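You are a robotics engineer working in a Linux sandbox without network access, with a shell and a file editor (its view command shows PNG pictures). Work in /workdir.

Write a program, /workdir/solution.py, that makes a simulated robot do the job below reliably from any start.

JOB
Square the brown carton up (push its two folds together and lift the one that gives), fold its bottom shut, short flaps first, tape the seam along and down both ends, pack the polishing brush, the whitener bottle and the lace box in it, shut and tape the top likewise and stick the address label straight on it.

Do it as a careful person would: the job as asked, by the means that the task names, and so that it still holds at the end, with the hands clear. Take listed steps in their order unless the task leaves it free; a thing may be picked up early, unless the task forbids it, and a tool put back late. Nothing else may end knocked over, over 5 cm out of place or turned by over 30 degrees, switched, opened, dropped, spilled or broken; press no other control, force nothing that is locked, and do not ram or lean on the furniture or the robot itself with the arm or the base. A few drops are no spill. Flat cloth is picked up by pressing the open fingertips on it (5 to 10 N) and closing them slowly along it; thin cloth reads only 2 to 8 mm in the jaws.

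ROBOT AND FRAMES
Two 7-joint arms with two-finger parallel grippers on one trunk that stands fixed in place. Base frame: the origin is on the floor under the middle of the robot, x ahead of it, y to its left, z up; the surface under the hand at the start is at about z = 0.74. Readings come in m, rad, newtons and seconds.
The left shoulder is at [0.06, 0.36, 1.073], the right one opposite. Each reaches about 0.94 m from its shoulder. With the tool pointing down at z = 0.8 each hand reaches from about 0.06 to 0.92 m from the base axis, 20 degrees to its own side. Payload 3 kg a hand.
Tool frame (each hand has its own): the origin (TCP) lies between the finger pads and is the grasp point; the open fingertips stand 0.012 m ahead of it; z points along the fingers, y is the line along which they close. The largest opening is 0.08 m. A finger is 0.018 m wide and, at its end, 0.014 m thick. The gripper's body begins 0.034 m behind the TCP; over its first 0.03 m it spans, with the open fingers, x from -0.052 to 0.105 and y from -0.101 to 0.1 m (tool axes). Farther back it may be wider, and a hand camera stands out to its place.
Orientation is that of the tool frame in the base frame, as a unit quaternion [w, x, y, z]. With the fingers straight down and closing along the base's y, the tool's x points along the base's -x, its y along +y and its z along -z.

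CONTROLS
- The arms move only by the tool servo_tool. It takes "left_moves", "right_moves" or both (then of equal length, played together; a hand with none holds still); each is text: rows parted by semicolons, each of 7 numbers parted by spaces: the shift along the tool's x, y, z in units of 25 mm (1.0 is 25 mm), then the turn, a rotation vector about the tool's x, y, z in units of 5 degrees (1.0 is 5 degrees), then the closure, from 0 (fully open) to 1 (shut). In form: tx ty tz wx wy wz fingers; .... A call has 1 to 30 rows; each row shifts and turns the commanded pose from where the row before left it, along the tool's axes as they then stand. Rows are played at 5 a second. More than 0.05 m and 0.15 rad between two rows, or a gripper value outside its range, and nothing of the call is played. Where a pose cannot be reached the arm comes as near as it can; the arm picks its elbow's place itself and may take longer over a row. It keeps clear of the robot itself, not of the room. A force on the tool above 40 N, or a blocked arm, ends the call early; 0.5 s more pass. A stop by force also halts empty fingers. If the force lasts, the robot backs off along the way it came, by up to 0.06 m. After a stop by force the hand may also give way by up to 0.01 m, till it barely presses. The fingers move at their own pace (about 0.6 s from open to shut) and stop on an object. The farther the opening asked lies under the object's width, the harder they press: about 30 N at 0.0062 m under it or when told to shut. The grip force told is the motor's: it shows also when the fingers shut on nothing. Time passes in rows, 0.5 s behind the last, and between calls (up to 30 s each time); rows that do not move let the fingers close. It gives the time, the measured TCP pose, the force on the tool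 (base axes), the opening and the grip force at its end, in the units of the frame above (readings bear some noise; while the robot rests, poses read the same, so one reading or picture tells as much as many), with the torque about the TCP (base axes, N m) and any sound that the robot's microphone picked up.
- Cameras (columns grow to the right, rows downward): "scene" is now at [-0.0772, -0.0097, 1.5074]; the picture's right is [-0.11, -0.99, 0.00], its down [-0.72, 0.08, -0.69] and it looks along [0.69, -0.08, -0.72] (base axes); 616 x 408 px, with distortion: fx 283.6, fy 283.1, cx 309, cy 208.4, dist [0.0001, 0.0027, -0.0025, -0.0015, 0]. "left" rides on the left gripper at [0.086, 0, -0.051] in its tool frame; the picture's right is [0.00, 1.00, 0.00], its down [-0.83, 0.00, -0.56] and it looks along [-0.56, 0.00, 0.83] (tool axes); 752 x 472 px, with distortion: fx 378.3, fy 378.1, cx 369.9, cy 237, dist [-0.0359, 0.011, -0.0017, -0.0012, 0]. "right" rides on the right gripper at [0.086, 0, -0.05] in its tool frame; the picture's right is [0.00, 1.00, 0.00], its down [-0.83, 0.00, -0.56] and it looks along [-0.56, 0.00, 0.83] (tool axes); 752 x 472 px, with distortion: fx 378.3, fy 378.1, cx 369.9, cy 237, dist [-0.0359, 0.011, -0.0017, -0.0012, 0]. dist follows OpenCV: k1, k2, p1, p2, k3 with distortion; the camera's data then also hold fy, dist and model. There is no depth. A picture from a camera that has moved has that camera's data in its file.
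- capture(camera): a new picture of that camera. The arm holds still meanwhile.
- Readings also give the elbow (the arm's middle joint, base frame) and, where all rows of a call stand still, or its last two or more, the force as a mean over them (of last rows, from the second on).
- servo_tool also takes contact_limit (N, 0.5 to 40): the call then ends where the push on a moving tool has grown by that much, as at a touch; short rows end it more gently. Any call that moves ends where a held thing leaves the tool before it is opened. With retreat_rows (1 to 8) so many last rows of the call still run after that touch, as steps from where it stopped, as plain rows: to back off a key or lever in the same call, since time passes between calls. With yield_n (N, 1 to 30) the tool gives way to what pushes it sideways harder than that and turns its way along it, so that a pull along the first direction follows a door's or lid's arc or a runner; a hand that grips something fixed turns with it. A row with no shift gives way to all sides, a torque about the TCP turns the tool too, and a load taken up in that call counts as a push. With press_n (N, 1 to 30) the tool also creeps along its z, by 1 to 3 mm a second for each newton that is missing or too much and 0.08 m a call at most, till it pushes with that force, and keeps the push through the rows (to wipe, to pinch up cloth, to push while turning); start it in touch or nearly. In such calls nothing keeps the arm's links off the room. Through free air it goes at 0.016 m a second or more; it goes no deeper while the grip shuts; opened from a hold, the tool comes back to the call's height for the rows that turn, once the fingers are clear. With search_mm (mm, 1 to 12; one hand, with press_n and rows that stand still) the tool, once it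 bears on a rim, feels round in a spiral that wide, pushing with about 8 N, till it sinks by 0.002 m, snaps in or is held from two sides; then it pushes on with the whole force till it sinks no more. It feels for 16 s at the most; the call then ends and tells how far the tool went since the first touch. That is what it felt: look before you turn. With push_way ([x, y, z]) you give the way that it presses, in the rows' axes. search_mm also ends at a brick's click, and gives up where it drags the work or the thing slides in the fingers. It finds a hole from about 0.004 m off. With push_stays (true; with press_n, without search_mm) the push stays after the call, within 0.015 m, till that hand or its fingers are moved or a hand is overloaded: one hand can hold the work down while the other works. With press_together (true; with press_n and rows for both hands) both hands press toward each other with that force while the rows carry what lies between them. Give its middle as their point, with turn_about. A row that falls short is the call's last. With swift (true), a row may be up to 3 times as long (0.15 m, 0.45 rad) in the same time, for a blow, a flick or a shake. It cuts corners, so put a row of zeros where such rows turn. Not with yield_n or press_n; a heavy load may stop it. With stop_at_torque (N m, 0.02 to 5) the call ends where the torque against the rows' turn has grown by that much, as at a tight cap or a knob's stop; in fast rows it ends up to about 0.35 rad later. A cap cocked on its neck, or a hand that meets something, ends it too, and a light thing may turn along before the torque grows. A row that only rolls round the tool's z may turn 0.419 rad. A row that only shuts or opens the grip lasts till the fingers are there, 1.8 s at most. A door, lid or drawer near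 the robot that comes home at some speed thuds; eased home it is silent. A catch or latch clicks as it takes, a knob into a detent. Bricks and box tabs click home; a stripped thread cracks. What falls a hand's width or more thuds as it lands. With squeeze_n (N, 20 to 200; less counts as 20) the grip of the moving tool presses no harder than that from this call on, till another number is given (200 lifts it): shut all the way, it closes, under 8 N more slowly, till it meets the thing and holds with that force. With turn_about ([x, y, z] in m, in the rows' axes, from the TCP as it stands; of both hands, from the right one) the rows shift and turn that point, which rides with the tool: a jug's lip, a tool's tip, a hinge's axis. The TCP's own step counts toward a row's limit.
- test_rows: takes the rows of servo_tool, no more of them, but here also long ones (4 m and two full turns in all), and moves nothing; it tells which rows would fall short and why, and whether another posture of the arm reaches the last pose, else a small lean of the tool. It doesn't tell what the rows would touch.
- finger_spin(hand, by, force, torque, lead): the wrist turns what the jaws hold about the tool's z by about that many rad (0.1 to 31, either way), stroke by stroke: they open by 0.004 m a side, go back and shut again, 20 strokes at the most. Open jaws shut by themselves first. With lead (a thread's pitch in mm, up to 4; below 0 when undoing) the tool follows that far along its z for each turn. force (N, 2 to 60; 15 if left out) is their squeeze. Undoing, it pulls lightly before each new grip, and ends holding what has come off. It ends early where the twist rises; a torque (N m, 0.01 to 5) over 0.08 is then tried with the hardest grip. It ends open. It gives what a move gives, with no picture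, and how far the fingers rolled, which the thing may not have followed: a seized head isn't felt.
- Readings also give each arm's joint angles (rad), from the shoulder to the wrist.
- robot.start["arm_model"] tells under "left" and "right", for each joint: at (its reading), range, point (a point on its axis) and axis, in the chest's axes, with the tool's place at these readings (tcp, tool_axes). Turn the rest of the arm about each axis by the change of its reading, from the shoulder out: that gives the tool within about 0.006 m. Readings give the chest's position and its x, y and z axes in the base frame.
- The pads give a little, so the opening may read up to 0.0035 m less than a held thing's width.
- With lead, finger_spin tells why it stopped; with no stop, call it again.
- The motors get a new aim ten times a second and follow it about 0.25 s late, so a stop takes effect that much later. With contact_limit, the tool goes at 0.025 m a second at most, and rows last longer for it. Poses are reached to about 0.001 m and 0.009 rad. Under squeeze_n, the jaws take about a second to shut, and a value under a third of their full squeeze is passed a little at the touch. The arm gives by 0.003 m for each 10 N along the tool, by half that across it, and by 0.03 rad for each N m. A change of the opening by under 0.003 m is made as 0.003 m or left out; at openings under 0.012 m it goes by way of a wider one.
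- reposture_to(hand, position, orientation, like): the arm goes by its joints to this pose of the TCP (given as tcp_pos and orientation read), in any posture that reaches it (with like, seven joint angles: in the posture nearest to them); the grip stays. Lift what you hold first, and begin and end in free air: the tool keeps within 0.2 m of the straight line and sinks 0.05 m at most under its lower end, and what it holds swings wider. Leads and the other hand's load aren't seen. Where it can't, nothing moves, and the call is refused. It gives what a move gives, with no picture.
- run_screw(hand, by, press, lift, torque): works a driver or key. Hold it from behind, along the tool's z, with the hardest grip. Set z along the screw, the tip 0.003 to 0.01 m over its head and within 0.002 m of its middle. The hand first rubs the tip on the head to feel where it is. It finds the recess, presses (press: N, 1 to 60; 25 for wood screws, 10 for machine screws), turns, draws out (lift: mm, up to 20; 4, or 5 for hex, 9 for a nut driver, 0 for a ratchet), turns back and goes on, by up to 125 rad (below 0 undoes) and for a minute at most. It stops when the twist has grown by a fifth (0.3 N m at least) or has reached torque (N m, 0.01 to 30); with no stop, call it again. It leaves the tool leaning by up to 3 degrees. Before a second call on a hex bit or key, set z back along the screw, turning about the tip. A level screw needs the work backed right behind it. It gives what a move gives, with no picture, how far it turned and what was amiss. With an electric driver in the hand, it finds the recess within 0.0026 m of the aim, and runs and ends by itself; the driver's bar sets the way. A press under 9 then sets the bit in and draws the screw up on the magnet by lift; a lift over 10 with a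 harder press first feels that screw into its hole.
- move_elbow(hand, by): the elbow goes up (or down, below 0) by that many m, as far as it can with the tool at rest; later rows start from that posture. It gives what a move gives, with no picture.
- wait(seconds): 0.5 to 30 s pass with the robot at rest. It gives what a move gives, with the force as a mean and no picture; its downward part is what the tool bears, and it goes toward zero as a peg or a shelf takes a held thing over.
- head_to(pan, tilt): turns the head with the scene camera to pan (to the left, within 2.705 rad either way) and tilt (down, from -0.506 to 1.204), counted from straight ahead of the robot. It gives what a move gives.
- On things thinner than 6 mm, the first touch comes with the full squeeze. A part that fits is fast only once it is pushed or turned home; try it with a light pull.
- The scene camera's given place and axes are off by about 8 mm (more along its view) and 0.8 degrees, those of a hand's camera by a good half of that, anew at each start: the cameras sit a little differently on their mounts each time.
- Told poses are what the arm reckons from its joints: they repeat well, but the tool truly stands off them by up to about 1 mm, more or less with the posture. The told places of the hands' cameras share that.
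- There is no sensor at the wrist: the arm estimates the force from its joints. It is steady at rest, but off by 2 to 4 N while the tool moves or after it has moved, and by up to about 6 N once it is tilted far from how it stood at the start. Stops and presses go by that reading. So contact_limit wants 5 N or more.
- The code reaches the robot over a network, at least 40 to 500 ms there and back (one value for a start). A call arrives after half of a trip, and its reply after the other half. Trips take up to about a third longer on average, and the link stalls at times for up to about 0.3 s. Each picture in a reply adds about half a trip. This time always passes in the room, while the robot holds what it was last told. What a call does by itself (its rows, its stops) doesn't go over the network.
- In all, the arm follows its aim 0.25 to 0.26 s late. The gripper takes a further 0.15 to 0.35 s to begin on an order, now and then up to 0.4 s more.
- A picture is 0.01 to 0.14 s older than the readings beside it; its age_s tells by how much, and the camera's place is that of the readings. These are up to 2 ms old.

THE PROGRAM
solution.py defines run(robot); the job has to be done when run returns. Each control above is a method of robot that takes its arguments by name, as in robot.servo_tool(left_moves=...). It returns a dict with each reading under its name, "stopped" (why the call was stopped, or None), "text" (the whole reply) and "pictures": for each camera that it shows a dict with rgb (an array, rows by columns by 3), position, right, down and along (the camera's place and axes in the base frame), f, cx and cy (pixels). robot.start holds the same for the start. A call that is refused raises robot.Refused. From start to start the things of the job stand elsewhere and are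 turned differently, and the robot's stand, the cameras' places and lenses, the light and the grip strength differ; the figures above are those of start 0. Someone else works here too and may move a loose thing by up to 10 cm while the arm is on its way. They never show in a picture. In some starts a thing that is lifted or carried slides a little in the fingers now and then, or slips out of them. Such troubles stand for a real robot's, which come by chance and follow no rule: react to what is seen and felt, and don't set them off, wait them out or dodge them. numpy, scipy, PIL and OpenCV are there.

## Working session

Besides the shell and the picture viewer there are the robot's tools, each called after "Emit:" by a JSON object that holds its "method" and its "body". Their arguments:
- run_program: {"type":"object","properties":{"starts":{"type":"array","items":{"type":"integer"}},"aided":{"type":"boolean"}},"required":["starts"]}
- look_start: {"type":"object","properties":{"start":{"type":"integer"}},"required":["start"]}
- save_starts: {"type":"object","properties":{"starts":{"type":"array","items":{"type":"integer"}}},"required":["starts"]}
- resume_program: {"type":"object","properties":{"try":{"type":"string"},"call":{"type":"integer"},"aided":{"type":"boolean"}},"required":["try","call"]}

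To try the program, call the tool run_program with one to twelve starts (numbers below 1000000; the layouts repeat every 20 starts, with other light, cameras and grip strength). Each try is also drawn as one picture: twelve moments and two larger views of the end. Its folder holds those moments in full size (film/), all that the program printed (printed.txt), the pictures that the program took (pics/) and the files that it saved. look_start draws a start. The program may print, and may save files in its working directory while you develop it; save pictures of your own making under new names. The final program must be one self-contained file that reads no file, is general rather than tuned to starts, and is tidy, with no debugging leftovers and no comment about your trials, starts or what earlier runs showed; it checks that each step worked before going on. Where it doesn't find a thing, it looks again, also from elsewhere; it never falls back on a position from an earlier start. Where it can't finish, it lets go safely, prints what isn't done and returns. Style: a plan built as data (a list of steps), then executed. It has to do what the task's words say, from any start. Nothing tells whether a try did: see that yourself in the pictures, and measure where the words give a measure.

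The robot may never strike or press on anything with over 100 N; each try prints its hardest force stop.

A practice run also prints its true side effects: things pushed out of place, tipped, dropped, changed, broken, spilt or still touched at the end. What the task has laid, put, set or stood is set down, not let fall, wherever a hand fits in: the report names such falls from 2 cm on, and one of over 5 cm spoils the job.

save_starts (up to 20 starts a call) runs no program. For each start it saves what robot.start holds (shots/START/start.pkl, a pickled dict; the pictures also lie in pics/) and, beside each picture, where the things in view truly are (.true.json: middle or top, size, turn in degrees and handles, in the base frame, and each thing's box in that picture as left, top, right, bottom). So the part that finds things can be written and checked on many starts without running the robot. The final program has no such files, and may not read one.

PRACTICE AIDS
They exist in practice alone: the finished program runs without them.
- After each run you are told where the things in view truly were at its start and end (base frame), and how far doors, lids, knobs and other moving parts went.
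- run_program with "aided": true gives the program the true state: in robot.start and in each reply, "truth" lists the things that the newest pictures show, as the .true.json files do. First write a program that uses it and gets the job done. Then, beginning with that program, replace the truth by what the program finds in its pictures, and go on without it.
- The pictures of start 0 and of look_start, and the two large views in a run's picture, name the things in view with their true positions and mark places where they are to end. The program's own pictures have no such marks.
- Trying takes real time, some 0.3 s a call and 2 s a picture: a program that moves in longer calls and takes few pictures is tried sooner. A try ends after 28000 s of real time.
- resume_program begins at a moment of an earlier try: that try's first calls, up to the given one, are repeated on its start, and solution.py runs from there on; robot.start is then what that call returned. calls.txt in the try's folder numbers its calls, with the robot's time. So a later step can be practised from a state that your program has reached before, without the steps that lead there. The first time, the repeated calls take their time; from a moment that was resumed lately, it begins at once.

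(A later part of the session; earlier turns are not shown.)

View /workdir/my/m.png

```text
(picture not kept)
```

```bash
cd /workdir; cat parts/44_views.py parts/46_carton.py parts/50_ways.py
```

```text
# ---------------------------------------------------------------- pictures

class View:
    """An undistorted picture with its camera's place, the colours relative to the table's, and what the arms hide."""

    def __init__(self, picture, mount, balls):
        self.mount = mount
        self.told_place = np.array(picture["position"])
        self.told_axes = np.column_stack([picture[axis] for axis in ("right", "down", "along")])
        self.focus = vec(picture["f"], picture.get("fy", picture["f"]))
        self.centre = vec(picture["cx"], picture["cy"])
        K = np.array([[self.focus[0], 0, self.centre[0]], [0, self.focus[1], self.centre[1]], [0, 0, 1]])
        rgb = cv2.undistort(np.asarray(picture["rgb"], np.float32), K, np.array(picture.get("dist", np.zeros(5))))
        self.size = np.array(rgb.shape[1::-1])
        red, green, blue = np.moveaxis(np.log(cv2.GaussianBlur(rgb, (0, 0), 0.8) + 8), 2, 0)
        colour = np.dstack([green, red - green, blue - green])
        self.rays = self.ray(np.dstack(np.meshgrid(*(np.arange(n) for n in self.size))))
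        self.arm_depth = self.depth_of(*balls)
        wood = (np.abs(colour - vec(4.9, 0.1, -0.35)) < vec(1.1, 0.22, 0.26)).all(2) & (self.arm_depth > 2)
        self.colour = (colour - (np.median(colour[wood], 0) if wood.any() else 0)).astype(np.float32)
        self.redness = redness = self.colour[..., 1] - 0.5 * self.colour[..., 2]
        self.tone = np.dstack([2 * np.exp(self.colour[..., 0] / 2), 2.5 * redness])
        self.card = np.interp(cv2.GaussianBlur(redness, (0, 0), 1.2), (-0.08, 0, 0.04, 0.1, 0.16), (-1, 0, 1, 1, -1))

    def camera(self):
        """The camera's place and axes, set right by what is known of its mount."""
        return (self.told_place + self.told_axes @ self.mount[:3],
                self.told_axes @ cv2.Rodrigues(self.mount[3:].copy())[0])

    def ray(self, pixels):
        flat = (pixels - self.centre) / self.focus
        rays = np.concatenate([flat, np.ones_like(flat[..., :1])], -1) @ self.camera()[1].T
        return rays / np.linalg.norm(rays, axis=-1, keepdims=True)

    def project(self, points):
        place, axes = self.camera()
        own = (points - place) @ axes
        return own[..., :2] / np.maximum(own[..., 2:], 0.01) * self.focus + self.centre

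    def on_level(self, rays, z):
        place = self.camera()[0]
        return place + rays * (z - place[2]) / np.minimum(rays[..., 2:], -1e-3)

    def depth_of(self, centres, radii):
        """For each pixel, how far away the nearest of the balls is."""
        offsets = centres - self.camera()[0]
        far = np.linalg.norm(offsets, axis=1)
        apart = far > radii + 0.035
        offsets, far, radii = offsets[apart], far[apart], radii[apart] + 0.004 + 0.012 * far[apart]
        hit = self.rays[2::4, 2::4] @ offsets.T > np.sqrt(far ** 2 - radii ** 2)
        return cv2.resize(np.where(hit, far - radii, 9).min(2, initial=9), self.size, interpolation=cv2.INTER_NEAREST)

    def sample(self, image, pixels):
        flat = pixels.reshape(len(pixels), -1, 2).astype(np.float32)
        values = cv2.remap(image.astype(np.float32, copy=False), flat, None, cv2.INTER_LINEAR)
        return values.reshape(pixels.shape[:-1] + image.shape[2:])

    def shows(self, points):
        """Whether points lie in the picture and in front of the arms."""
        depth = self.sample(cv2.erode(self.arm_depth, np.ones((3, 3))), self.project(points))
        return depth > np.linalg.norm(points - self.camera()[0], axis=-1)


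# ---------------------------------------------------------------- the loose things

Kind = namedtuple("Kind", "parts colour yaws")
Sighting = namedtuple("Sighting", "pose view outline match seen")


def prism(x, y, length, width, low, high, rounding=0.0):
    """The corners of an upright block or cylinder that stands on the table, in its thing's axes."""
    corners = [vec(x + np.sign(cos(a)) * (length / 2 - rounding), y + np.sign(sin(a)) * (width / 2 - rounding), 0)
               + rounding * heading(a) for a in (np.arange(7.5, 360, 15) if rounding else range(45, 360, 90))]
    return np.array([corner + (TABLE + z) * Z for corner in corners for z in (low, high)])


def white(light, red, blue):
    return (light > np.maximum(-0.35, cv2.dilate(light, np.ones((7, 7))) - 0.5)) & (blue > 0.11) & (abs(red + 0.11) < 0.14)


BRUSH, BOTTLE, BOX, LABEL = "polishing brush", "whitener bottle", "lace box", "address label"
GUN, LEAFLET = "tape gun", "leaflet"
GOODS = (BOX, BRUSH, BOTTLE)
SYMMETRY = {BOX: 180, BRUSH: 180, BOTTLE: 0.01, LABEL: 180, GUN: 360}
KINDS = {
    BOX: Kind([prism(0, 0, 0.085, 0.048, 0.001, 0.03)],
              lambda light, red, blue: (red > 0.17) & (red - blue > 0.38), (-60, 0, 60)),
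    BRUSH: Kind([prism(0, 0, 0.118, 0.041, 0.021, 0.035, 0.011)],
                lambda light, red, blue: (red + 0.5 * blue > 0.085) & (red < 0.4) & (blue > -0.13) & (red > 0.02),
                (-60, 0, 60)),
    BOTTLE: Kind([prism(0, 0, 0.028, 0.028, 0.0555, 0.071, 0.014)], lambda light, red, blue: red < -0.3, (0,)),
    GUN: Kind([prism(0.036, 0.0095, 0.074, 0.074, 0.0535, 0.0545, 0.037),
               prism(-0.087, -0.017, 0.129, 0.02, 0.016, 0.044, 0.004)],
              lambda light, red, blue: (red > 0.36) & (blue > -0.12), range(0, 360, 60)),
    LABEL: Kind([prism(0, 0, 0.114, 0.076, 0.0745, 0.075)], white, (-30, 0, 30)),
    LEAFLET: Kind([np.array([(x, y, z) for y in (-0.21, 0.21) for x, z in ((0, TABLE), (0.1, 1.03))])], white, (0,)),
}


def posed(points, pose):
    """Points of a thing that stands at (x, y, yaw)."""
    return points @ turn(Z, pose[2]).T + vec(pose[0], pose[1], 0)


def hulls(view, kind, pose):
    flat = [view.project(posed(part, pose)) for part in kind.parts]
    return [points[cv2.convexHull(points.astype(np.float32), returnPoints=False)[:, 0]] for points in flat]


def misfit(view, kind, pose, outline):
    """How many pixels the outline lies outside of the thing, less an even spread that blur accounts for."""
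    distances = []
    for hull in hulls(view, kind, pose):
        sides = np.roll(hull, -1, 0) - hull
        normals = sides[:, ::-1] * (1, -1) / (np.linalg.norm(sides, axis=1, keepdims=True) + 1e-9)
        distances.append((outline @ normals.T - (hull * normals).sum(1)).max(1))
    distances = np.min(distances, 0)
    return distances - np.clip(np.average(distances, weights=1 / (1 + (distances / 2) ** 4)), -1.5, 1.5)


def shape_of(view, outlines):
    mask = np.zeros(view.arm_depth.shape, np.uint8)
    for outline in outlines:
        cv2.fillConvexPoly(mask, np.clip(outline, -5000, 5000).round().astype(np.int32), 1)
    return mask > 0


def sightings(view, kind, free):
    """Every patch of the kind's colour in the free part of a picture, with the pose that fits it, the best first."""
    inner = cv2.erode(free.astype(np.uint8), np.ones((5, 5)), borderValue=0)
    mask = cv2.morphologyEx((kind.colour(*np.moveaxis(view.colour, 2, 0)) & free).astype(np.uint8),
                            cv2.MORPH_CLOSE, np.ones((3, 3)))
    mask = cv2.morphologyEx(mask, cv2.MORPH_OPEN, np.ones((3, 3)))
    corners = np.concatenate(kind.parts)
    middle, reach = corners.mean(0), np.linalg.norm(np.ptp(corners, axis=0)[:2])
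    patches = [c[:, 0] for c in cv2.findContours(mask, cv2.RETR_EXTERNAL, cv2.CHAIN_APPROX_NONE)[0] if len(c) > 14]
    places = np.array([view.on_level(view.ray(patch.mean(0)), middle[2]) for patch in patches])
    found = []
    for patch, place in zip(patches, places):
        group = [patch] if len(kind.parts) == 1 else [
            p for p, other in zip(patches, places) if np.linalg.norm(other - place) < 0.7 * reach]
        outline = np.concatenate(group)
        spread = view.on_level(view.ray(outline), middle[2])
        outline = outline[inner[outline[:, 1], outline[:, 0]] > 0].astype(float)
        if len(outline) < 12 or not 0.4 < np.linalg.norm(np.ptp(spread, axis=0)) / reach < 2.6:
            continue
        outline = outline[::1 + len(outline) // 90]
        fits = [least_squares(lambda pose: misfit(view, kind, pose, outline),
                              [*(spread.mean(0) - turn(Z, yaw) @ middle)[:2], yaw], x_scale=(0.01, 0.01, 10),
                              loss="soft_l1", max_nfev=12) for yaw in kind.yaws]
        pose = least_squares(lambda pose: misfit(view, kind, pose, outline), min(fits, key=lambda f: f.cost).x,
                             x_scale=(0.01, 0.01, 10), loss="cauchy", max_nfev=20).x
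        pose[2] = wrap(pose[2])
        shapes = hulls(view, kind, pose)
        model, filled = shape_of(view, shapes) & free, cv2.fillPoly(np.zeros_like(mask), group, 1) > 0
        found.append(Sighting(pose, view, outline, (model & filled).sum() / (model | filled).sum(),
                              model.sum() / (1 + sum(cv2.contourArea(shape.astype(np.float32)) for shape in shapes))))
    return sorted(found, key=lambda s: -s.match * min(1, s.seen + 0.2))


def table_top(view):
    """The table, from where its wood begins ahead of the robot and ends to the right."""
    xs, ys = np.arange(0.1, 1.3, 0.004), np.arange(0.3, -1.4, -0.01)
    grid = np.stack(np.broadcast_arrays(xs[:, None], ys, TABLE), -1)
    light, red, blue = np.moveaxis(view.sample(view.colour, view.project(grid)), 2, 0)
    shown = view.shows(grid)
    wood = (light > -0.45) & (np.abs(red) < 0.12) & (np.abs(blue) < 0.1) & shown
    ahead = ys > -0.45
    rows = np.flatnonzero(wood[:, ahead].sum(1) > 0.5 * np.maximum(shown[:, ahead].sum(1), 20))
    if not len(rows):
        raise Trouble("the table is not to be seen")
    front = xs[rows[0]]
    deep = (xs > front + 0.25) & (xs < front + 0.6)
    right = ys[np.flatnonzero(wood[deep].sum(0) > 0.3 * np.maximum(shown[deep].sum(0), 10))[-1]]
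    return upright_block((front + 0.34, right + 1.0), 0, 0.68, 2.0, TABLE - 0.04, TABLE)


def calibrate(seen, mounts):
    """Adjusts the cameras' mounts so that all sightings of each thing agree. Gives the things' poses."""
    names = list(seen)
    spread = np.concatenate([np.repeat((0.006, 0.01) if camera == "scene" else (0.003, 0.005), 3) for camera in mounts])

    def residuals(numbers):
        for mount, values in zip(mounts.values(), numbers[:18].reshape(3, 6)):
            mount[:] = values
        misses = [misfit(s.view, KINDS[name], pose, s.outline) for name, pose in zip(names, numbers[18:].reshape(-1, 3))
                  for s in seen[name]]
        return np.concatenate([numbers[:18] / spread]
                              + [np.sign(m) * np.sqrt(np.log1p(m ** 2) * 20 / len(m)) for m in misses])

    numbers = np.concatenate([np.zeros(18)] + [np.median([s.pose for s in seen[name]], 0) for name in names])
    scale = np.concatenate([spread, np.tile((0.005, 0.005, 3), len(names))])
    numbers = least_squares(residuals, numbers, x_scale=scale, max_nfev=40, ftol=1e-4).x
    residuals(numbers)
    return dict(zip(names, numbers[18:].reshape(-1, 3)))

# ---------------------------------------------------------------- the carton

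LENGTH, WIDTH, HEIGHT = 0.24, 0.17, 0.101
CARD, FLAP, TAPE = 0.0035, 0.085, 0.048
LYING, BOTTOM_UP, UPRIGHT = "lying", "bottom up", "upright"
SHUT = (90, 90, 90, 90)
RIM = {BOTTOM_UP: 0.9255, UPRIGHT: 0.844}


def face_shares(firsts, seconds):
    """Weights that turn a panel's four corners into a grid of points on it."""
    return np.array([((1 - a) * (1 - b), a * (1 - b), a * b, (1 - a) * b) for a in firsts for b in seconds])


class Carton(namedtuple("Carton", "stance x y yaw shear flaps", defaults=(90, (0, 0, 0, 0)))):
    """The carton's middle, the heading of its length, the angle between its walls and those of its upper flaps.

    Walls and flaps are counted from the front one, which lies on the side away from `across`.
    """

    @property
    def along(self):
        return heading(self.yaw)

    @property
    def across(self):
        return heading(self.yaw + 90)

    @property
    def middle(self):
        return vec(self.x, self.y, 0)

    @property
    def shut(self):
        return min(self.flaps[::2]) > 78

    def at(self, along, across, up):
        """A point measured from the middle of the standing carton's rim."""
        return self.middle + along * self.along + across * self.across + (RIM[self.stance] + up) * Z

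    def frame(self):
        """The middle of the tube and its axes, the last of which runs through it."""
        if self.stance == LYING:
            return (self.middle + (TABLE + CARD + WIDTH * sin(self.shear) / 2) * Z,
                    np.column_stack([self.along, Z, -self.across]))
        return self.at(0, 0, -HEIGHT / 2), np.column_stack([self.along, self.across, Z])

    def panels(self):
        """The bare outer faces of the walls, the upper flaps and, while they are open, the lower flaps."""
        long, short = LENGTH * X, WIDTH * heading(self.shear)
        corners = np.array([0 * X, long, long + short, short]) - (long + short) / 2
        walls, upper, lower = [], [], []
        bare = (FLAP - TAPE / 2, 0.002) if self.shut else (FLAP, FLAP)
        for k, angle in enumerate(self.flaps):
            a, b = corners[k], corners[(k + 1) % 4]
            run = unit(b - a)
            out, half = cross(run, Z), (HEIGHT / 2 - CARD * (k % 2)) * Z
            walls.append(np.array([a - half, b - half, b + half, a + half]) + CARD * out)
            for flaps, way, fold, reach in ((upper, 1, angle, bare[k % 2]), (lower, -1, 0, FLAP)):
                hinge = np.array([a + 0.002 * run, b - 0.002 * run]) + way * half
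                hinge += CARD * (out * cos(fold) + way * Z * sin(fold))
                flaps.append(np.vstack([hinge, hinge[::-1] + reach * (way * Z * cos(fold) - out * sin(fold))]))
        middle, axes = self.frame()
        return np.array(walls + upper + lower * (self.stance != UPRIGHT)) @ axes.T + middle

    def block(self):
        middle, axes = self.frame()
        own = ((self.panels() - middle) @ axes).reshape(-1, 3)
        return Block(middle + axes @ (own.min(0) + own.max(0)) / 2, axes, np.ptp(own, axis=0) / 2)

    def body(self):
        """The block of the standing carton without its upper flaps and its rim."""
        block = self._replace(flaps=SHUT).block()
        return block._replace(centre=block.centre - 0.012 * Z)

    def overhang(self, edge):
        return edge - self.panels()[..., 0].min()

    def points(self):
        return (face_shares(np.linspace(0, 1, 9), (0, 0.5, 1)) @ self.panels()).reshape(-1, 3)

    def room(self, blocks):
        """How far the carton keeps from the blocks."""
        return clearance(self.points(), 0.0, blocks)

    def numbers(self):
        return vec(self.x, self.y, self.yaw, self.shear, *self.flaps)

    def with_numbers(self, numbers):
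        return Carton(self.stance, *numbers[:4], tuple(numbers[4:]))


def edge_pieces(view, carton):
    """The visible pieces of the carton's edges, as a function that gives five points of each for any such carton."""
    panels = carton.panels()
< truncated lines 293-401 >
...[placed(spot + (TABLE + 0.008 + 0.002 * end) * Z, tool_axes(-Z, -end * heading(c.yaw + yaw)), TIP * Z, 0.0)
                 for spot, c in zip(spots, path)]
        ways.append(Way(with_hover(poses, 0.08), cost=0.003 * abs(yaw) + 2 * nearer))
    return ways


def opening_ways(carton, hand):
    """The fingertips' edges push the two folds together; the right one follows its fold up and back."""
    outward, lean = (-carton.along, 6) if hand == "left" else (carton.along, 8)
    R = tool_axes(leaning(outward, lean), -carton.along)
    poses = []
    for shear, apart in ((2, 0.019), (2, 0), *((a, 0) for a in (5, 8, 14, 21, 30, 40, 50, 60, 70, 80, 89, 75, 60, 45, 35, 25)),
                         (25, 0.012)):
        squeeze = np.interp(shear, (2, 10, 30), (0.007, 0.005, 0.001)) - apart
        fold = np.interp(shear, (2, 90), (0, 0.02)) - (LENGTH + WIDTH) / 2
        if hand == "left":
            stop = max(CARD * sin(shear), (CARD - 0.0612 * cos(shear)) / sin(shear) + 0.0368)
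            along, up = fold - stop + squeeze, 0.003
        else:
            along, up = fold + LENGTH + WIDTH * cos(shear) - squeeze, 0.003 + WIDTH * sin(shear)
        edge = vec(-0.009 if hand == "left" else 0.009, 0, TIP)
        poses.append(placed(carton.middle + along * carton.along + (TABLE + up) * Z, R, edge, 0.0))
    return [Way(with_hover(poses, 0.11))]


def standing_ways(carton, goal):
    """One finger hooks under the upper layer's near flap; the hand tips the tube up, pinches it and sets it down."""
    span = HEIGHT + 2 * FLAP
    pivot = carton.middle + carton.across * span / 2 + TABLE * Z
    lip = -carton.across * span + (CARD + WIDTH * sin(carton.shear)) * Z
    drag = goal.at(0, WIDTH * sin(goal.shear) / 2, FLAP) - (pivot + turn(-carton.along, 90) @ lip)
    ways = []
    for camera, pitch, skew, along in itertools.product((1, -1), (40, 50), (-15, 0, 30), (0, 0.05)):
        def hold(angle, gap, by=0.0 * Z):
            R = tool_axes(leaning(-carton.across, 90 - max(angle, pitch)), -camera * carton.along) @ turn(Y, skew)
            point = pivot + turn(-carton.along, angle) @ lip + along * carton.along + by
            return placed(point, R, vec(0, -camera * gap / 2, -0.013 + 0.0002 * abs(skew)), gap)

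        poses = [hold(0, 0.05, by) for by in (0.1 * Z - 0.05 * carton.across, -0.01 * Z - 0.035 * carton.across, -0.01 * Z)]
        poses += [hold(angle, 0.05) for angle in (0, 10, 20, 28, 35)]
        poses += [hold(35, gap) for gap in (0.04, 0.03, 0.02, 0.01, 0)]
        poses += [hold(35 + 55 * k, 0, k * (drag + 0.008 * Z)) for k in np.linspace(0, 1, 7)[1:]]
        poses += [hold(90, 0, drag)]
        poses += [poses[-1]._replace(gap=0.04), shifted(poses[-1], 0.08 * Z, 0.04)]
        ways.append(Way(poses, cost=0.01 * (pitch - 40) + 0.003 * abs(skew) + 2 * along))
    return ways


def pinching_ways(path, hand):
    """The hand pinches a short flap of the standing carton and goes along with it through a path."""
    lifts = [0] + [0.003] * (len(path) - 2) + [0]
    ways = []
    for end in (1, -1):
        for camera in (1, -1):
            poses = []
            for carton, lift in zip(path, lifts):
                run = heading(carton.yaw + carton.shear)
                point = carton.at(end * LENGTH / 2, 0, 0.06 + lift) + end * cross(run, Z) * CARD / 2
                poses.append(Pose(point, tool_axes(-Z, camera * run), 0.0))
            poses = [poses[0]._replace(gap=0.045), *poses, poses[-1]._replace(gap=0.045)]
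            ways.append(Way(with_hover(poses, 0.07), end if hand == "left" else -end))
    return ways


def caging_ways(path, hand):
    """The open fingers straddle a corner of a carton whose flaps are folded, and go along with it through a path."""
    ways = []
    for (end, side), (lean, camera) in itertools.product(itertools.product((1, -1), repeat=2), ((0, 1), (20, 1), (0, -1))):
        poses = []
        for carton, off in ((path[0], 0.016), *((carton, -0.002) for carton in path), (path[-1], 0.016)):
            out = unit(end * carton.along + side * carton.across)
            point = carton.at(end * (LENGTH / 2 + CARD), side * (WIDTH / 2 + CARD), -0.02) + (off - 0.035) * out
            poses.append(placed(point, tool_axes(leaning(out, lean), camera * out), vec(-0.009 * camera, 0, TIP), 0.07))
        if camera > 0 or path[0].shut:
            ways.append(Way(with_hover(poses, 0.08), (end + 2 * side) * (1 if hand == "left" else -1)))
    return ways


# ---------------------------------------------------------------- ways to pick things up

Grip = namedtuple("Grip", "point axes width")
ROLLER, ROLLER_RADIUS = vec(0.142, -0.0495, TABLE + 0.03), 0.012
GRIPS = {
    BOX: [Grip(vec(0.006 * camera, 0, TABLE + 0.021), tool_axes(-Z, camera * X), 0.048) for camera in (1, -1)],
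    BRUSH: [Grip(vec(-0.014 * camera, 0, TABLE + 0.029), tool_axes(-Z, camera * X), 0.042) for camera in (1, -1)],
    BOTTLE: [Grip((TABLE + 0.068) * Z, tool_axes(leaning(heading(a), 20), heading(a)), 0.028) for a in range(0, 360, 30)],
    GUN: [Grip(vec(-0.046, -0.017, ROLLER[2]), tool_axes(leaning(-X, tilt), camera * X), 0.022)
          for camera, tilt in ((-1, 0), (1, 0), (1, 25))],
}
BULKS = {
    BOX: [(x, 0, 0.015, 0.03) for x in (-0.02, 0.02)],
    BRUSH: [(x, 0, 0.019, 0.03) for x in (-0.04, 0, 0.04)],
    BOTTLE: [(0, 0, 0.025, 0.03)],
    GUN: [*((0.036 + 0.028 * cos(a), 0.01 + 0.028 * sin(a), 0.03, 0.031) for a in range(0, 360, 60)),
          *((*ROLLER[:2], z, 0.013) for z in (0.015, 0.045)), (0.105, -0.028, 0.03, 0.026),
          *((x, -0.017, 0.03, 0.018) for x in (-0.08, -0.11, -0.138))],
}


def load_of(name, grip):
    """Balls that cover a thing, in the axes of the tool that holds it."""
    balls = np.array(BULKS[name])
    return (balls[:, :3] + TABLE * Z - grip.point) @ grip.axes, balls[:, 3]


def fetching_ways(pose, grips):
    """The hand comes down on a thing that stands at a pose."""
    holds = [Pose(posed(grip.point, pose), turn(Z, pose[2]) @ grip.axes, min(grip.width + 0.036, 0.072)) for grip in grips]
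    return [Way([shifted(hold, 0.11 * Z), hold], note=grip) for hold, grip in zip(holds, grips)]


def sliding_ways(top, by):
    """The shut fingers press on a thing's top and slide it along."""
    return [Way(with_hover([placed(point - 0.003 * Z, tool_axes(-Z, heading(yaw)), TIP * Z, 0.0) for point in (top, top + by)], 0.08))
            for yaw in range(0, 360, 30)]


# ---------------------------------------------------------------- ways to shut and tape it

HANDOVER, RESUME, TOP_GIVE = 6, 9, 0.006


def short_flap_ways(carton, hand):
    """The open hand's inner finger folds a short flap in and down, then creases it against its wall."""
    line = [(-0.025, 0.125), (-0.025, 0.065), (-0.01, 0.065), (0.015, 0.055), (0.03, 0.04), (0.04, 0.02), (0.042, 0),
            (0.042, -0.038), (0.026, -0.038), (0.042, -0.038), (0.042, 0.02), (0.03, 0.125)]
    ways = []
    for end in (1, -1):
        out = end * carton.along
        for side in (1, -1):
            R = tool_axes(-Z, side * carton.across * cos(20) + out * sin(20))
            inner = vec(0, -0.047 * np.sign(R[:, 1] @ out), TIP)
            poses = [placed(carton.at(end * (LENGTH / 2 - d), 0, z - 0.003), R, inner, OPEN) for d, z in line]
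            ways.append(Way(poses, end if hand == "left" else -end))
    return ways


def long_flap_ways(carton, hand):
    """The shut fingers push a long flap over from outside, press it and lift off."""
    line = [(0, 0.125, 0.03), (0, 0.066, 0.03), (0, 0.066, 0.004), (15, 0.066, 0), (35, 0.06, 0), (60, 0.052, 0),
            (78, 0.045, 0), (92, 0.042, 0), (50, 0.052, 0.004), (25, 0.08, 0.02), (0, 0.125, 0.03)]
    ways = []
    for side in (1, -1):
        out = side * carton.across
        holds = [(tool_axes(leaning(out, lean), turn(Z, yaw) @ out), 0.004 * abs(lean - 20) + 0.003 * abs(yaw))
                 for lean in (0, 15, 30, 45) for yaw in (-30, 0, 30)]
        for end in (1, -1):
            for skew in (0, 30, 60):
                towards = end * carton.along * cos(skew) + out * sin(skew)
                holds.append((tool_axes(leaning(towards, 24), towards), 0.15))
        for R, cost in holds:
            poses = []
            for angle, radius, off in line:
                normal = out * cos(angle) + Z * sin(angle)
                point = carton.at(0, side * WIDTH / 2, 0) + radius * (Z * cos(angle) - out * sin(angle))
                poses.append(shut_tips(point + normal * (CARD + off), normal, R))
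            ways.append(Way(poses, side if hand == "left" else -side, cost))
    return ways


def tape_ways(carton, grip):
    """The gun's roller runs up one end wall, along the seam and down the other end wall, clearing the corners."""
    end, r = LENGTH / 2 + CARD, ROLLER_RADIUS
    wall, top = end + r - 0.012, r - TOP_GIVE
    ways = []
    for way in (1, -1):
        travel = way * carton.along
        for first, last, cost in ((-10, 51, 0), (3, 46, 0.1)):
            line = [(-end - 0.05, 0.04, first), (-end - 0.03, -0.058, first), (-wall, -0.058, first),
                    (-wall, r + 0.012, first), (-end + 0.008, top, first / 2), (-end + 0.004, top, first / 2),
                    (-0.06, top, 8), (-0.02, top, 16), (0.02, top, 24), (0.06, top - 0.001, 33),
                    (end - 0.003, top - 0.001, last), (end + 0.028, r, last), (end + 0.028, -0.014, last),
                    (wall, -0.014, last), (wall, 0, last), (wall, -0.056, last),
                    (end + 0.035, -0.055, last), (end + 0.07, 0.06, 35)]
            poses = []
            for along, up, lean in line:
                x, y = leaning(travel, lean), leaning(travel, 90 + lean)
                axes = np.column_stack([x, y, cross(x, y)])
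                roller = carton.at(way * along, 0, CARD + up)
                poses.append(Pose(roller + axes @ (grip.point - ROLLER), axes @ grip.axes, 0.0))
            ways.append(Way(poses, way, cost, grip))
    return ways


def holding_ways(carton, way):
    """At the seam's far end each fingertip takes a long flap down, closing in as the flap does."""
    ways = []
    for yaw, lean, camera in itertools.product((0, 12, -12, 24, -24), (0, 25, 45), (1, -1)):
        towards = way * heading(carton.yaw + yaw)
        R = tool_axes(leaning(towards, lean), camera * towards)
        ways.append(Way([placed(carton.at(way * (0.1 - 0.04 * abs(sin(yaw))), 0, up), R,
                                vec(-camera * 0.009 * bool(lean), 0, TIP), gap)
                         for up, gap in ((0.09, OPEN), (0.052, OPEN), (0.025, 0.063), (CARD, 0.058))], cost=0.005 * abs(yaw)))
    return ways


def steadying_ways(carton, way):
    """The shut fingers press on the top, behind the gun or beside its track."""
    ways = []
    for along, across in ((-0.05, 0), (-0.1, 0), (-0.1, 0.06), (-0.1, -0.06), (-0.04, 0.06), (0.03, -0.072)):
        for azimuth, (lean, camera) in itertools.product(range(0, 360, 45), ((20, 0), (20, 90), (45, 180))):
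            R = tool_axes(leaning(heading(azimuth), lean), heading(azimuth + camera))
            pose = shut_tips(carton.at(way * along, way * across, CARD), Z, R)
            ways.append(Way([shifted(pose, up * Z) for up in (0.05, 0.015, 0)], cost=abs(along) + 5 * abs(across)))
    return ways


def inspecting_ways(carton, way):
    """The hand's camera looks at one end of the seam and the wall below it."""
    ways = []
    for yaw, slant, camera in itertools.product((0, 25, -25), (48, 36, 24), (1, -1)):
        out = way * heading(carton.yaw + yaw)
        eye = carton.at(way * 0.09, 0, 0) - 0.28 * leaning(out, slant)
        pose = placed(eye, tool_axes(leaning(out, slant - 30 * camera), camera * out), CAMERA, OPEN)
        ways.append(Way([pose], cost=0.004 * abs(yaw) + 0.015 * (48 - slant)))
    return ways


def turning_line(carton, out):
    """Points on the axis that the carton is rolled about, beside one wall, with the roll that goes with each."""
    half = np.abs(carton.frame()[1].T @ out) @ (LENGTH / 2, WIDTH / 2, 0) + CARD
    before, after, clamp = RIM[BOTTOM_UP] - 0.072, RIM[UPRIGHT] - HEIGHT + 0.072, -0.005
    line = [(0.035, before + 0.12, 0), (0.016, before, 0), (clamp, before, 0), (clamp, before + 0.03, 0)]
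    line += [(clamp, 0.99, roll) for roll in range(0, 181, 30)]
    line += [(clamp, after + 0.02, 180), (clamp, after - 0.001, 180), (0.016, after, 180), (0.04, after + 0.1, 180)]
    return [(carton.middle + (half + off) * out + z * Z, roll) for off, z, roll in line]


def rolling_ways(carton, out):
    """The spread fingertips lie nearly flat on a wall, where alone they have a hold, and roll the carton over."""
    ways = []
    for sense, level in itertools.product((1, -1), (30, 90, 150)):
        poses = []
        for point, roll in turning_line(carton, out):
            lean = np.interp(roll, (level - 30, level + 30), (11, -11))
            R = turn(out, sense * roll) @ tool_axes(leaning(out, 90 - lean), -Z)
            poses.append(placed(point + 0.009 * abs(sin(lean)) * out, R, TIP * Z, 0.05))
        ways.append(Way(poses))
    return ways


def backing_ways(carton, out):
    """The edge of the shut fingertips is the pivot on the opposite wall."""
    ways = []
    for (lean, camera), swivel in itertools.product(((42, -1), (26, -1), (26, 1)), (0, 35, -35, 65, -65)):
        R = turn(out, swivel) @ tool_axes(leaning(out, 90 - lean), camera * Z)
        ways.append(Way([placed(point - 0.006 * Z, R, vec(0.009 * camera, 0, TIP), 0.0)
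                         for point, _ in turning_line(carton, out)], cost=0.002 * abs(swivel)))
    return ways


# ---------------------------------------------------------------- ways to pack it

ENTRY = [(0, 0.012, 0.155, 10, 0), (0, 0.012, 0.038, 10, 0), (0, 0.028, 0.034, 10, 0), (0.006, 0.027, 0, 5, 5)]
STOWAGE = {
    BOX: (-1, -1, [*ENTRY, (0.028, 0.0265, -0.04, 0, 18), (0.028, 0.0265, -0.06, 0, 18), (0.028, 0.0265, -0.07, 0, 18)]),
    BRUSH: (1, 1, [*ENTRY, (0.033, 0.0265, -0.04, 0, 18), (0.033, 0.0265, -0.055, 0, 18), (0.021, 0.0265, -0.061, 0, 11),
                   (0.021, 0.0265, -0.068, 0, 11)]),
    BOTTLE: (-1, 1, [(0, 0.052, 0.19, -20, 0), (0, 0.052, 0.055, -20, 0), (0, 0.041, 0.045, -20, 0), (0.022, 0.042, 0.02, -20, 7),
                     (0.023, 0.045, -0.016, -20, 7), (0.018, 0.045, -0.021, -20, 0), (0.018, 0.045, -0.031, -20, 0)]),
}


def stowing_ways(carton, name):
    """The hand barely fits the carton, so first one side of it and then the other passes the flaps' edges.

    The things end close together in the middle, where the short flaps do not sweep.
    """
    end, side, line = STOWAGE[name]
    poses = []
    for along, across, up, pitch, roll in line:
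        R = turn(-end * carton.across, roll) @ tool_axes(leaning(side * carton.across, pitch), -side * carton.across)
        poses.append(Pose(carton.at(end * along, side * across, up), R, 0.0))
    return [Way(poses + [shifted(poses[-1], up * Z, GRIPS[name][0].width + 0.016) for up in (0.04, 0.19)])]
```

```bash
cd /workdir; sed -n 92,180p parts/46_carton.py; sed -n 1,32p parts/50_ways.py; cat parts/60_bench.py parts/70_steps.py
```

```text
def edge_pieces(view, carton):
    """The visible pieces of the carton's edges, as a function that gives five points of each for any such carton."""
    panels = carton.panels()
    picks = []
    for p, flat in enumerate(view.project(panels)):
        for k in range(4):
            hinge = k % 2 == 0 if p < 4 else k == 0
            if not hinge or (4 <= p < 8 and carton.flaps[p - 4] > 40) or (p < 4 and k == 0 and carton.stance == UPRIGHT):
                count = round(np.linalg.norm(flat[k] - flat[(k + 1) % 4]) / 16)
                picks += [(p, k, (n + np.linspace(0.1, 0.9, 5)) / count) for n in range(count)]
    p, k, share = (np.array(column) for column in zip(*picks))

    def points(panels):
        return panels[p, k][:, None] + share[..., None] * (panels[p, (k + 1) % 4] - panels[p, k])[:, None]

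    marks, eye = points(panels), view.camera()[0]
    visible = view.shows(marks).all(1)
    sight = (eye - marks) / np.linalg.norm(eye - marks, axis=2, keepdims=True)
    for a, b, _, d in panels:
        inverse = np.linalg.inv(np.column_stack([b - a, d - a, unit(cross(b - a, d - a))]))
        own, way = (marks - a) @ inverse.T, sight @ inverse.T
        far = -own[..., 2] / (way[..., 2] + 1e-9)
        hit = own[..., :2] + far[..., None] * way[..., :2]
        visible &= ((far > 0.002) & (np.abs(hit - 0.5) < 0.495).all(2)).sum(1) < 2
    p, k, share = p[visible], k[visible], share[visible]
    return (lambda other: points(other.panels())), p


def normals_of(pixels):
    run = pixels[..., -1, :] - pixels[..., 0, :]
    return run[..., ::-1] * (1, -1) / (np.linalg.norm(run, axis=-1, keepdims=True) + 1e-9)


def edge_strength(view, pixels, normals):
    """From 0 to 1, how much of an edge the picture shows along each piece."""
    step = view.sample(view.tone, pixels + normals[..., None, :]) - view.sample(view.tone, pixels - normals[..., None, :])
    mean = np.linalg.norm(step.mean(-2), axis=-1)
    return mean / (mean + 0.08)


def carton_scores(view, carton, shifts):
    """How well the picture's edges and colours bear out the carton, for each of some shifts."""
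    marks = edge_pieces(view, carton)[0](carton)[:, ::2]
    faces = (face_shares((0.08, 0.5, 0.92), (0.15, 0.85)) @ carton.panels()).reshape(-1, 3)
    faces = faces[view.shows(faces)]
    if min(len(marks), len(faces)) < 8:
        return np.zeros(len(shifts))
    pixels = view.project(marks + shifts[:, None, None])
    return (np.minimum(edge_strength(view, pixels, normals_of(pixels)) / 0.62, 1).mean(1)
            + 0.6 * view.sample(view.card, view.project(faces + shifts[:, None])).mean(1)) / 1.6


def search_carton(view, guesses, reach):
    """The few best of the guesses, each shifted by up to a reach to where it fits the picture best."""
    steps = np.arange(-reach, reach + 0.001, 0.005)
    shifts = np.array([(x, y, 0) for x in steps for y in steps])
    rated = []
    for guess in guesses:
        scores = carton_scores(view, guess, shifts)
        x, y, _ = shifts[scores.argmax()]
        rated.append((scores.max(), guess._replace(x=guess.x + x, y=guess.y + y)))
    return [guess for _, guess in sorted(rated, key=lambda pair: -pair[0])[:4]]


def refine_carton(view, carton):
    """Draws the carton's edges onto the picture's. Gives the carton and how well it then fits."""
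    prior = carton.numbers()
    rigid = carton.shear < 4 or carton.stance == UPRIGHT or carton.shut
    spread = vec(0.02, 0.02, 5, 0.1 if rigid else 5, *[0.3 if carton.stance == LYING else 4] * 4)
    for reach in (4, 2.5, 2):
        points, _ = edge_pieces(view, carton)
        pixels = view.project(points(carton))
        normals = normals_of(pixels)
        offsets = np.arange(-reach, reach + 0.1, 0.25)
        profile = edge_strength(view, pixels + offsets[:, None, None, None] * normals[:, None], normals)
        best = (profile / (1 - profile) * np.exp(-0.5 * (offsets[:, None] / reach) ** 2)).argmax(0)
        weight = profile[best, np.arange(len(best))] * (best > 0) * (best < len(offsets) - 1)
        found = (pixels[:, 2] * normals).sum(1) + offsets[best]

        def residuals(numbers):
            miss = (view.project(points(carton.with_numbers(numbers))[:, 2]) * normals).sum(1) - found
            return np.concatenate([2 * weight * np.sign(miss) * np.sqrt(np.log1p(miss ** 2)), (numbers - prior) / spread])

        carton = carton.with_numbers(least_squares(residuals, carton.numbers(), x_scale=spread, max_nfev=8).x)
    return carton, carton_scores(view, carton, np.zeros((1, 3)))[0]

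# ---------------------------------------------------------------- ways to set the carton up

def shut_tips(point, normal, R):
    """The pose in which the shut fingertips touch a surface at a point."""
    own = np.abs(normal @ R)
    return placed(point + normal * (0.009 * own[0] + 0.014 * own[1]), R, TIP * Z, 0.0)


def with_hover(poses, height, gap=None):
    """The poses, begun and ended from above."""
    return [shifted(poses[0], height * Z, gap), *poses, shifted(poses[-1], height * Z, gap)]


def glide(first, last, steps):
    """Cartons evenly spaced from after the first up to the last."""
    return [first.with_numbers(first.numbers() + (last.numbers() - first.numbers()) * k / steps)
            for k in range(1, steps + 1)]


def dragging_ways(path, hand):
    """The shut fingers press on the flat carton and draw it along."""
    end = -1 if hand == "left" else 1
    ways = []
    for yaw, nearer in itertools.product((0, 45, -45, 90, -90), (0, 0.07)):
        spots = [c.middle + end * (0.14 - 0.0005 * abs(yaw)) * c.along - nearer * c.across for c in path]
        poses = [placed(spot + (TABLE + 0.008 + 0.002 * end) * Z, tool_axes(-Z, -end * heading(c.yaw + yaw)), TIP * Z, 0.0)
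                 for spot, c in zip(spots, path)]
        ways.append(Way(with_hover(poses, 0.08), cost=0.003 * abs(yaw) + 2 * nearer))
    return ways



# ---------------------------------------------------------------- what is known of the workplace

def blocks_of(name, pose):
    """Blocks that cover a thing where it stands."""
    def block(x, y, yaw, length, width, height):
        return upright_block(posed(vec(x, y, 0), pose), pose[2] + yaw, length, width, TABLE, TABLE + height)

    if name == GUN:
        return ([block(0.036, 0.011, yaw, 0.104, 0.06, 0.058) for yaw in (0, 60, 120)]
                + [block(-0.088, -0.017, 0, 0.135, 0.035, 0.048), block(0.115, -0.03, -30, 0.09, 0.04, 0.058)])
    if name == LEAFLET:
        axes = turn(Z, pose[2]) @ turn(Y, 19)
        return [Block(posed(TABLE * Z, pose) + axes @ vec(0.074, 0, 0.15), axes, vec(0.08, 0.215, 0.16))]
    return [block(*{BOX: (0, 0, 0, 0.085, 0.048, 0.03), BRUSH: (0, 0, 0, 0.12, 0.042, 0.038),
                    BOTTLE: (0, 0, 0, 0.04, 0.04, 0.071), LABEL: (0.014, 0, 0, 0.142, 0.12, 0.076)}[name])]


def looking_ways(target, gap):
    """The hand's camera circles over a point."""
    ways = []
    for first in range(0, 360, 45):
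        poses = []
        for azimuth in range(first, first + 151, 30):
            R = tool_axes(leaning(heading(azimuth), -17), heading(azimuth))
            poses.append(placed(target - 0.34 * leaning(heading(azimuth), 17), R, CAMERA, gap))
        ways.append(Way(poses))
    return ways


def for_both(ways, *arguments):
    return {hand: ways(*arguments, hand) for hand in HANDS}


class Bench:
    """The robot's knowledge of the table and what is on it, and the means to keep that up to date."""

    def __init__(self, robot):
        self.robot = robot
        self.hands = Hands(robot)
        self.planner = self.hands.planner
        self.mounts = {camera: np.zeros(6) for camera in ("scene", *HANDS)}
        self.table, self.fixed = None, []
        self.carton, self.maybe = None, []
        self.things, self.held, self.rated = {}, {}, {}

    @property
    def edge(self):
        return self.table.centre[0] - self.table.half[0]

    def blocks(self, *without):
        """Everything that is not to be touched."""
        return self.fixed + [block for name, pose in self.things.items() if name not in without
                             for block in blocks_of(name, pose)]

    def everything(self):
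        return self.blocks() + ([self.carton.block()] if self.carton else [])

    # looking

    def view(self, camera="scene"):
        return View(self.robot.capture(camera=camera)["pictures"][camera], self.mounts[camera], self.hands.all_balls())

    def free(self, view):
        """Where a picture shows the table's top, hidden neither by the arms nor by the carton."""
        floor = view.on_level(view.rays, TABLE)
        free = (view.arm_depth > 2) & (np.abs(floor - self.table.centre)[..., :2] < self.table.half[:2] - 0.004).all(2)
        if self.carton and self.carton.shear > 10:
            free &= ~cv2.dilate(shape_of(view, view.project(self.carton.panels())).astype(np.uint8), np.ones((5, 5))).astype(bool)
        return free

    def sight(self, view, name, near=None, seen=0.7):
        """The best sighting of a thing, or None."""
        for s in sightings(view, KINDS[name], self.free(view)):
            if s.match > 0.55 and s.seen > seen and (near is None or math.dist(s.pose[:2], near[:2]) < 0.16):
                return s
        return None

    def note_room(self, view):
        """Walls behind and to the right of the table, cupboards behind the robot, and the leaflets."""
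        self.table = table_top(view)
        right = self.table.centre[1] - self.table.half[1]
        self.fixed = [upright_block((self.edge + 1.2, 0), 0, 1, 4, 0, 2.5),
                      upright_block((0.5, right - 0.52), 0, 4, 1, 0, 2.5),
                      upright_block((self.edge - 0.96, right - 0.05), 0, 1, 1, 0, 2.5)]
        for s in sightings(view, KINDS[LEAFLET], self.free(view)):
            if s.match > 0.7 and s.seen > 0.15 and s.pose[0] > self.edge + 0.3 and abs(s.pose[2]) < 40:
                self.fixed += blocks_of(LEAFLET, s.pose)

    def aim_head(self, pan=0.0, tilt=0.0):
        self.hands.now = self.robot.head_to(pan=math.atan2(-0.1, self.edge + 0.3) + pan,
                                            tilt=math.atan2(0.7, self.edge + 0.28) + tilt)

    def review(self, view):
        """Notes the new places of things that have been moved, and names them."""
        moved = []
        for name, pose in self.things.items():
            s = self.sight(view, name, pose, seen=0.6)
            if s and math.dist(s.pose[:2], pose[:2]) > 0.012:
                self.things[name] = s.pose
                moved.append(name)
        return moved

    def fit_carton(self, view, guesses, reach):
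        fits = [refine_carton(view, guess) for guess in search_carton(view, guesses, reach)]
        return max(fits, key=lambda fit: fit[1], default=(None, 0))

    def expect(self, likeliest, *others):
        """Notes the states that the next move may leave the carton in."""
        self.maybe = [likeliest, self.carton, *others]
        self.carton = likeliest

    def locate(self):
        """Clears the view and finds the carton and the loose things anew."""
        self.hands.park(self.everything())
        view = self.view()
        carton, score = self.fit_carton(view, self.maybe, 0.035)
        if score < 0.8:
            turned = [c._replace(yaw=c.yaw + yaw) for c in self.maybe for yaw in range(-24, 25, 6)]
            carton, score = max((carton, score), self.fit_carton(view, turned, 0.12), key=lambda fit: fit[1])
        if score < 0.65:
            raise Trouble("the carton is not to be made out")
        self.carton, self.maybe = carton, [carton]
        self.review(view)
        return carton

    def recheck(self):
        """Makes sure that nothing was moved while the arms were on their way."""
        view = self.view()
        shifts = np.array([(x, y, 0) for x in np.arange(-0.11, 0.111, 0.005) for y in np.arange(-0.11, 0.111, 0.005)])
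        scores = carton_scores(view, self.carton, shifts)
        here = scores[np.linalg.norm(shifts, axis=1) < 0.008].max()
        moved = self.review(view) + ["carton"] * bool(scores.max() > max(here + 0.1, 0.6))
        if moved:
            raise Trouble("moved meanwhile: " + ", ".join(moved))

    # reaching

    def choose(self, ways, bulk=(), without=(), each=12):
        """The merit and the best choice for each hand that has ways; another hand is taken as parked."""
        rated = {}
        for h in ways:
            rated[h] = self.planner.rate(h, ways[h], self.blocks(*without), bulk, self.hands.load[h], each)
            if not rated[h]:
                return 0, None
        if len(rated) == 2:
            return self.planner.pair(rated["left"], rated["right"])
        merit, choice = beside(rated[h], *self.hands.parked_balls(OTHER[h]))
        return merit, choice and {h: choice}

    def choose_either(self, ways, **options):
        return max((self.choose({h: ways}, **options) for h in HANDS), key=lambda rated: rated[0])

    def pickings(self, name, hand, carton, moved=0 * X):
        """The good choices with which a hand can pick a thing up beside the carton, the best first."""
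        key = (name, hand, repr(self.things), repr(moved))
        if key not in self.rated:
            ways = fetching_ways(self.things[name] + moved, GRIPS[name])
            choices = self.planner.rate(hand, ways, self.blocks(name), each=THOROUGH)
            self.rated[key] = varied([choice for choice in choices if choice.merit > 0.4], 40)
        block = carton.block()
        return [choice for choice in self.rated[key] if clearance(*choice.balls, [block]).min() > 0.008]

    def take_up(self, rated, busy=None):
        """Brings the hands to the beginnings of their chosen ways. Gives the ways' poses."""
        if not rated[1]:
            raise Trouble("the arms cannot reach there")
        self.hands.take_up(rated[1], self.everything(), busy)
        return {h: choice.way.poses for h, choice in rated[1].items()}

    def begin(self, rated):
        """Takes up the chosen ways, sets the fingers and looks once more."""
        tracks = self.take_up(rated)
        self.hands.play(tracks, 0, 1, hold=2)
        self.recheck()
        return tracks

# ---------------------------------------------------------------- the steps

def find_things(bench):
    """Finds the loose things with the head's camera, turning the head where one is missing."""
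    seen = {}
    for pan, tilt in ((0, 0), (0.3, 0), (-0.3, 0), (0, 0.25), (0, -0.25)):
        bench.aim_head(pan, tilt)
        view = bench.view()
        if not seen:
            bench.note_room(view)
        for name in (*GOODS, LABEL, GUN):
            if not seen.get(name):
                seen[name] = bench.sight(view, name, seen=0.5)
        if all(seen.values()):
            if pan or tilt:
                bench.aim_head()
            bench.things = {name: s.pose for name, s in seen.items()}
            return seen
    raise Trouble("not found: " + ", ".join(name for name in seen if not seen[name]))


def survey(bench):
    """Finds everything, and sets the three cameras right against each other on the loose things."""
    hands = bench.hands
    bench.note_room(View(bench.robot.start["pictures"]["scene"], bench.mounts["scene"], hands.all_balls()))
    hands.park(bench.blocks())
    seen = {name: [s] for name, s in find_things(bench).items()}
    for hand, names in (("left", (*GOODS, LABEL)), ("right", (GUN,))):
        places = np.array([bench.things[name][:2] for name in names])
        target = vec(*(places.min(0) + places.max(0)) / 2, TABLE + 0.04)
        poses = bench.take_up(bench.choose({hand: looking_ways(target, OPEN)}))[hand]
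        for part in (poses[:1], poses[1:4], poses[4:]):
            hands.move(hand, *part, swing=0.145, hold=1)
            view = bench.view(hand)
            for name in names:
                seen[name] += filter(None, [bench.sight(view, name, bench.things[name])])
    hands.park(bench.blocks())
    view = bench.view()
    for name, first in list(bench.things.items()):
        again = bench.sight(view, name, first, seen=0.5)
        if len(seen[name]) < 3 or not again or math.dist(again.pose[:2], first[:2]) > 0.008:
            del seen[name]
            continue
        seen[name] = [s._replace(pose=vec(*s.pose[:2], first[2] + wrap(s.pose[2] - first[2], SYMMETRY[name])))
                      for s in seen[name] + [again]]
    if GUN not in seen or len(seen) < 3:
        raise Trouble("too few things were seen from all sides")
    poses = calibrate(seen, bench.mounts)
    bench.things = {name: poses[name] if name in poses else getattr(bench.sight(view, name, seen=0.5), "pose", pose)
                    for name, pose in bench.things.items()}
    bench.note_room(view)
    between_y = (bench.things[LABEL][1] + bench.things[GUN][1]) / 2
    guesses = [Carton(LYING, bench.edge + 0.2, between_y, yaw, 2) for yaw in range(-135, -44, 3)]
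    bench.carton, score = bench.fit_carton(view, guesses, 0.16)
    if score < 0.7:
        raise Trouble("the flat carton is not to be seen")
    bench.maybe = [bench.carton]
```

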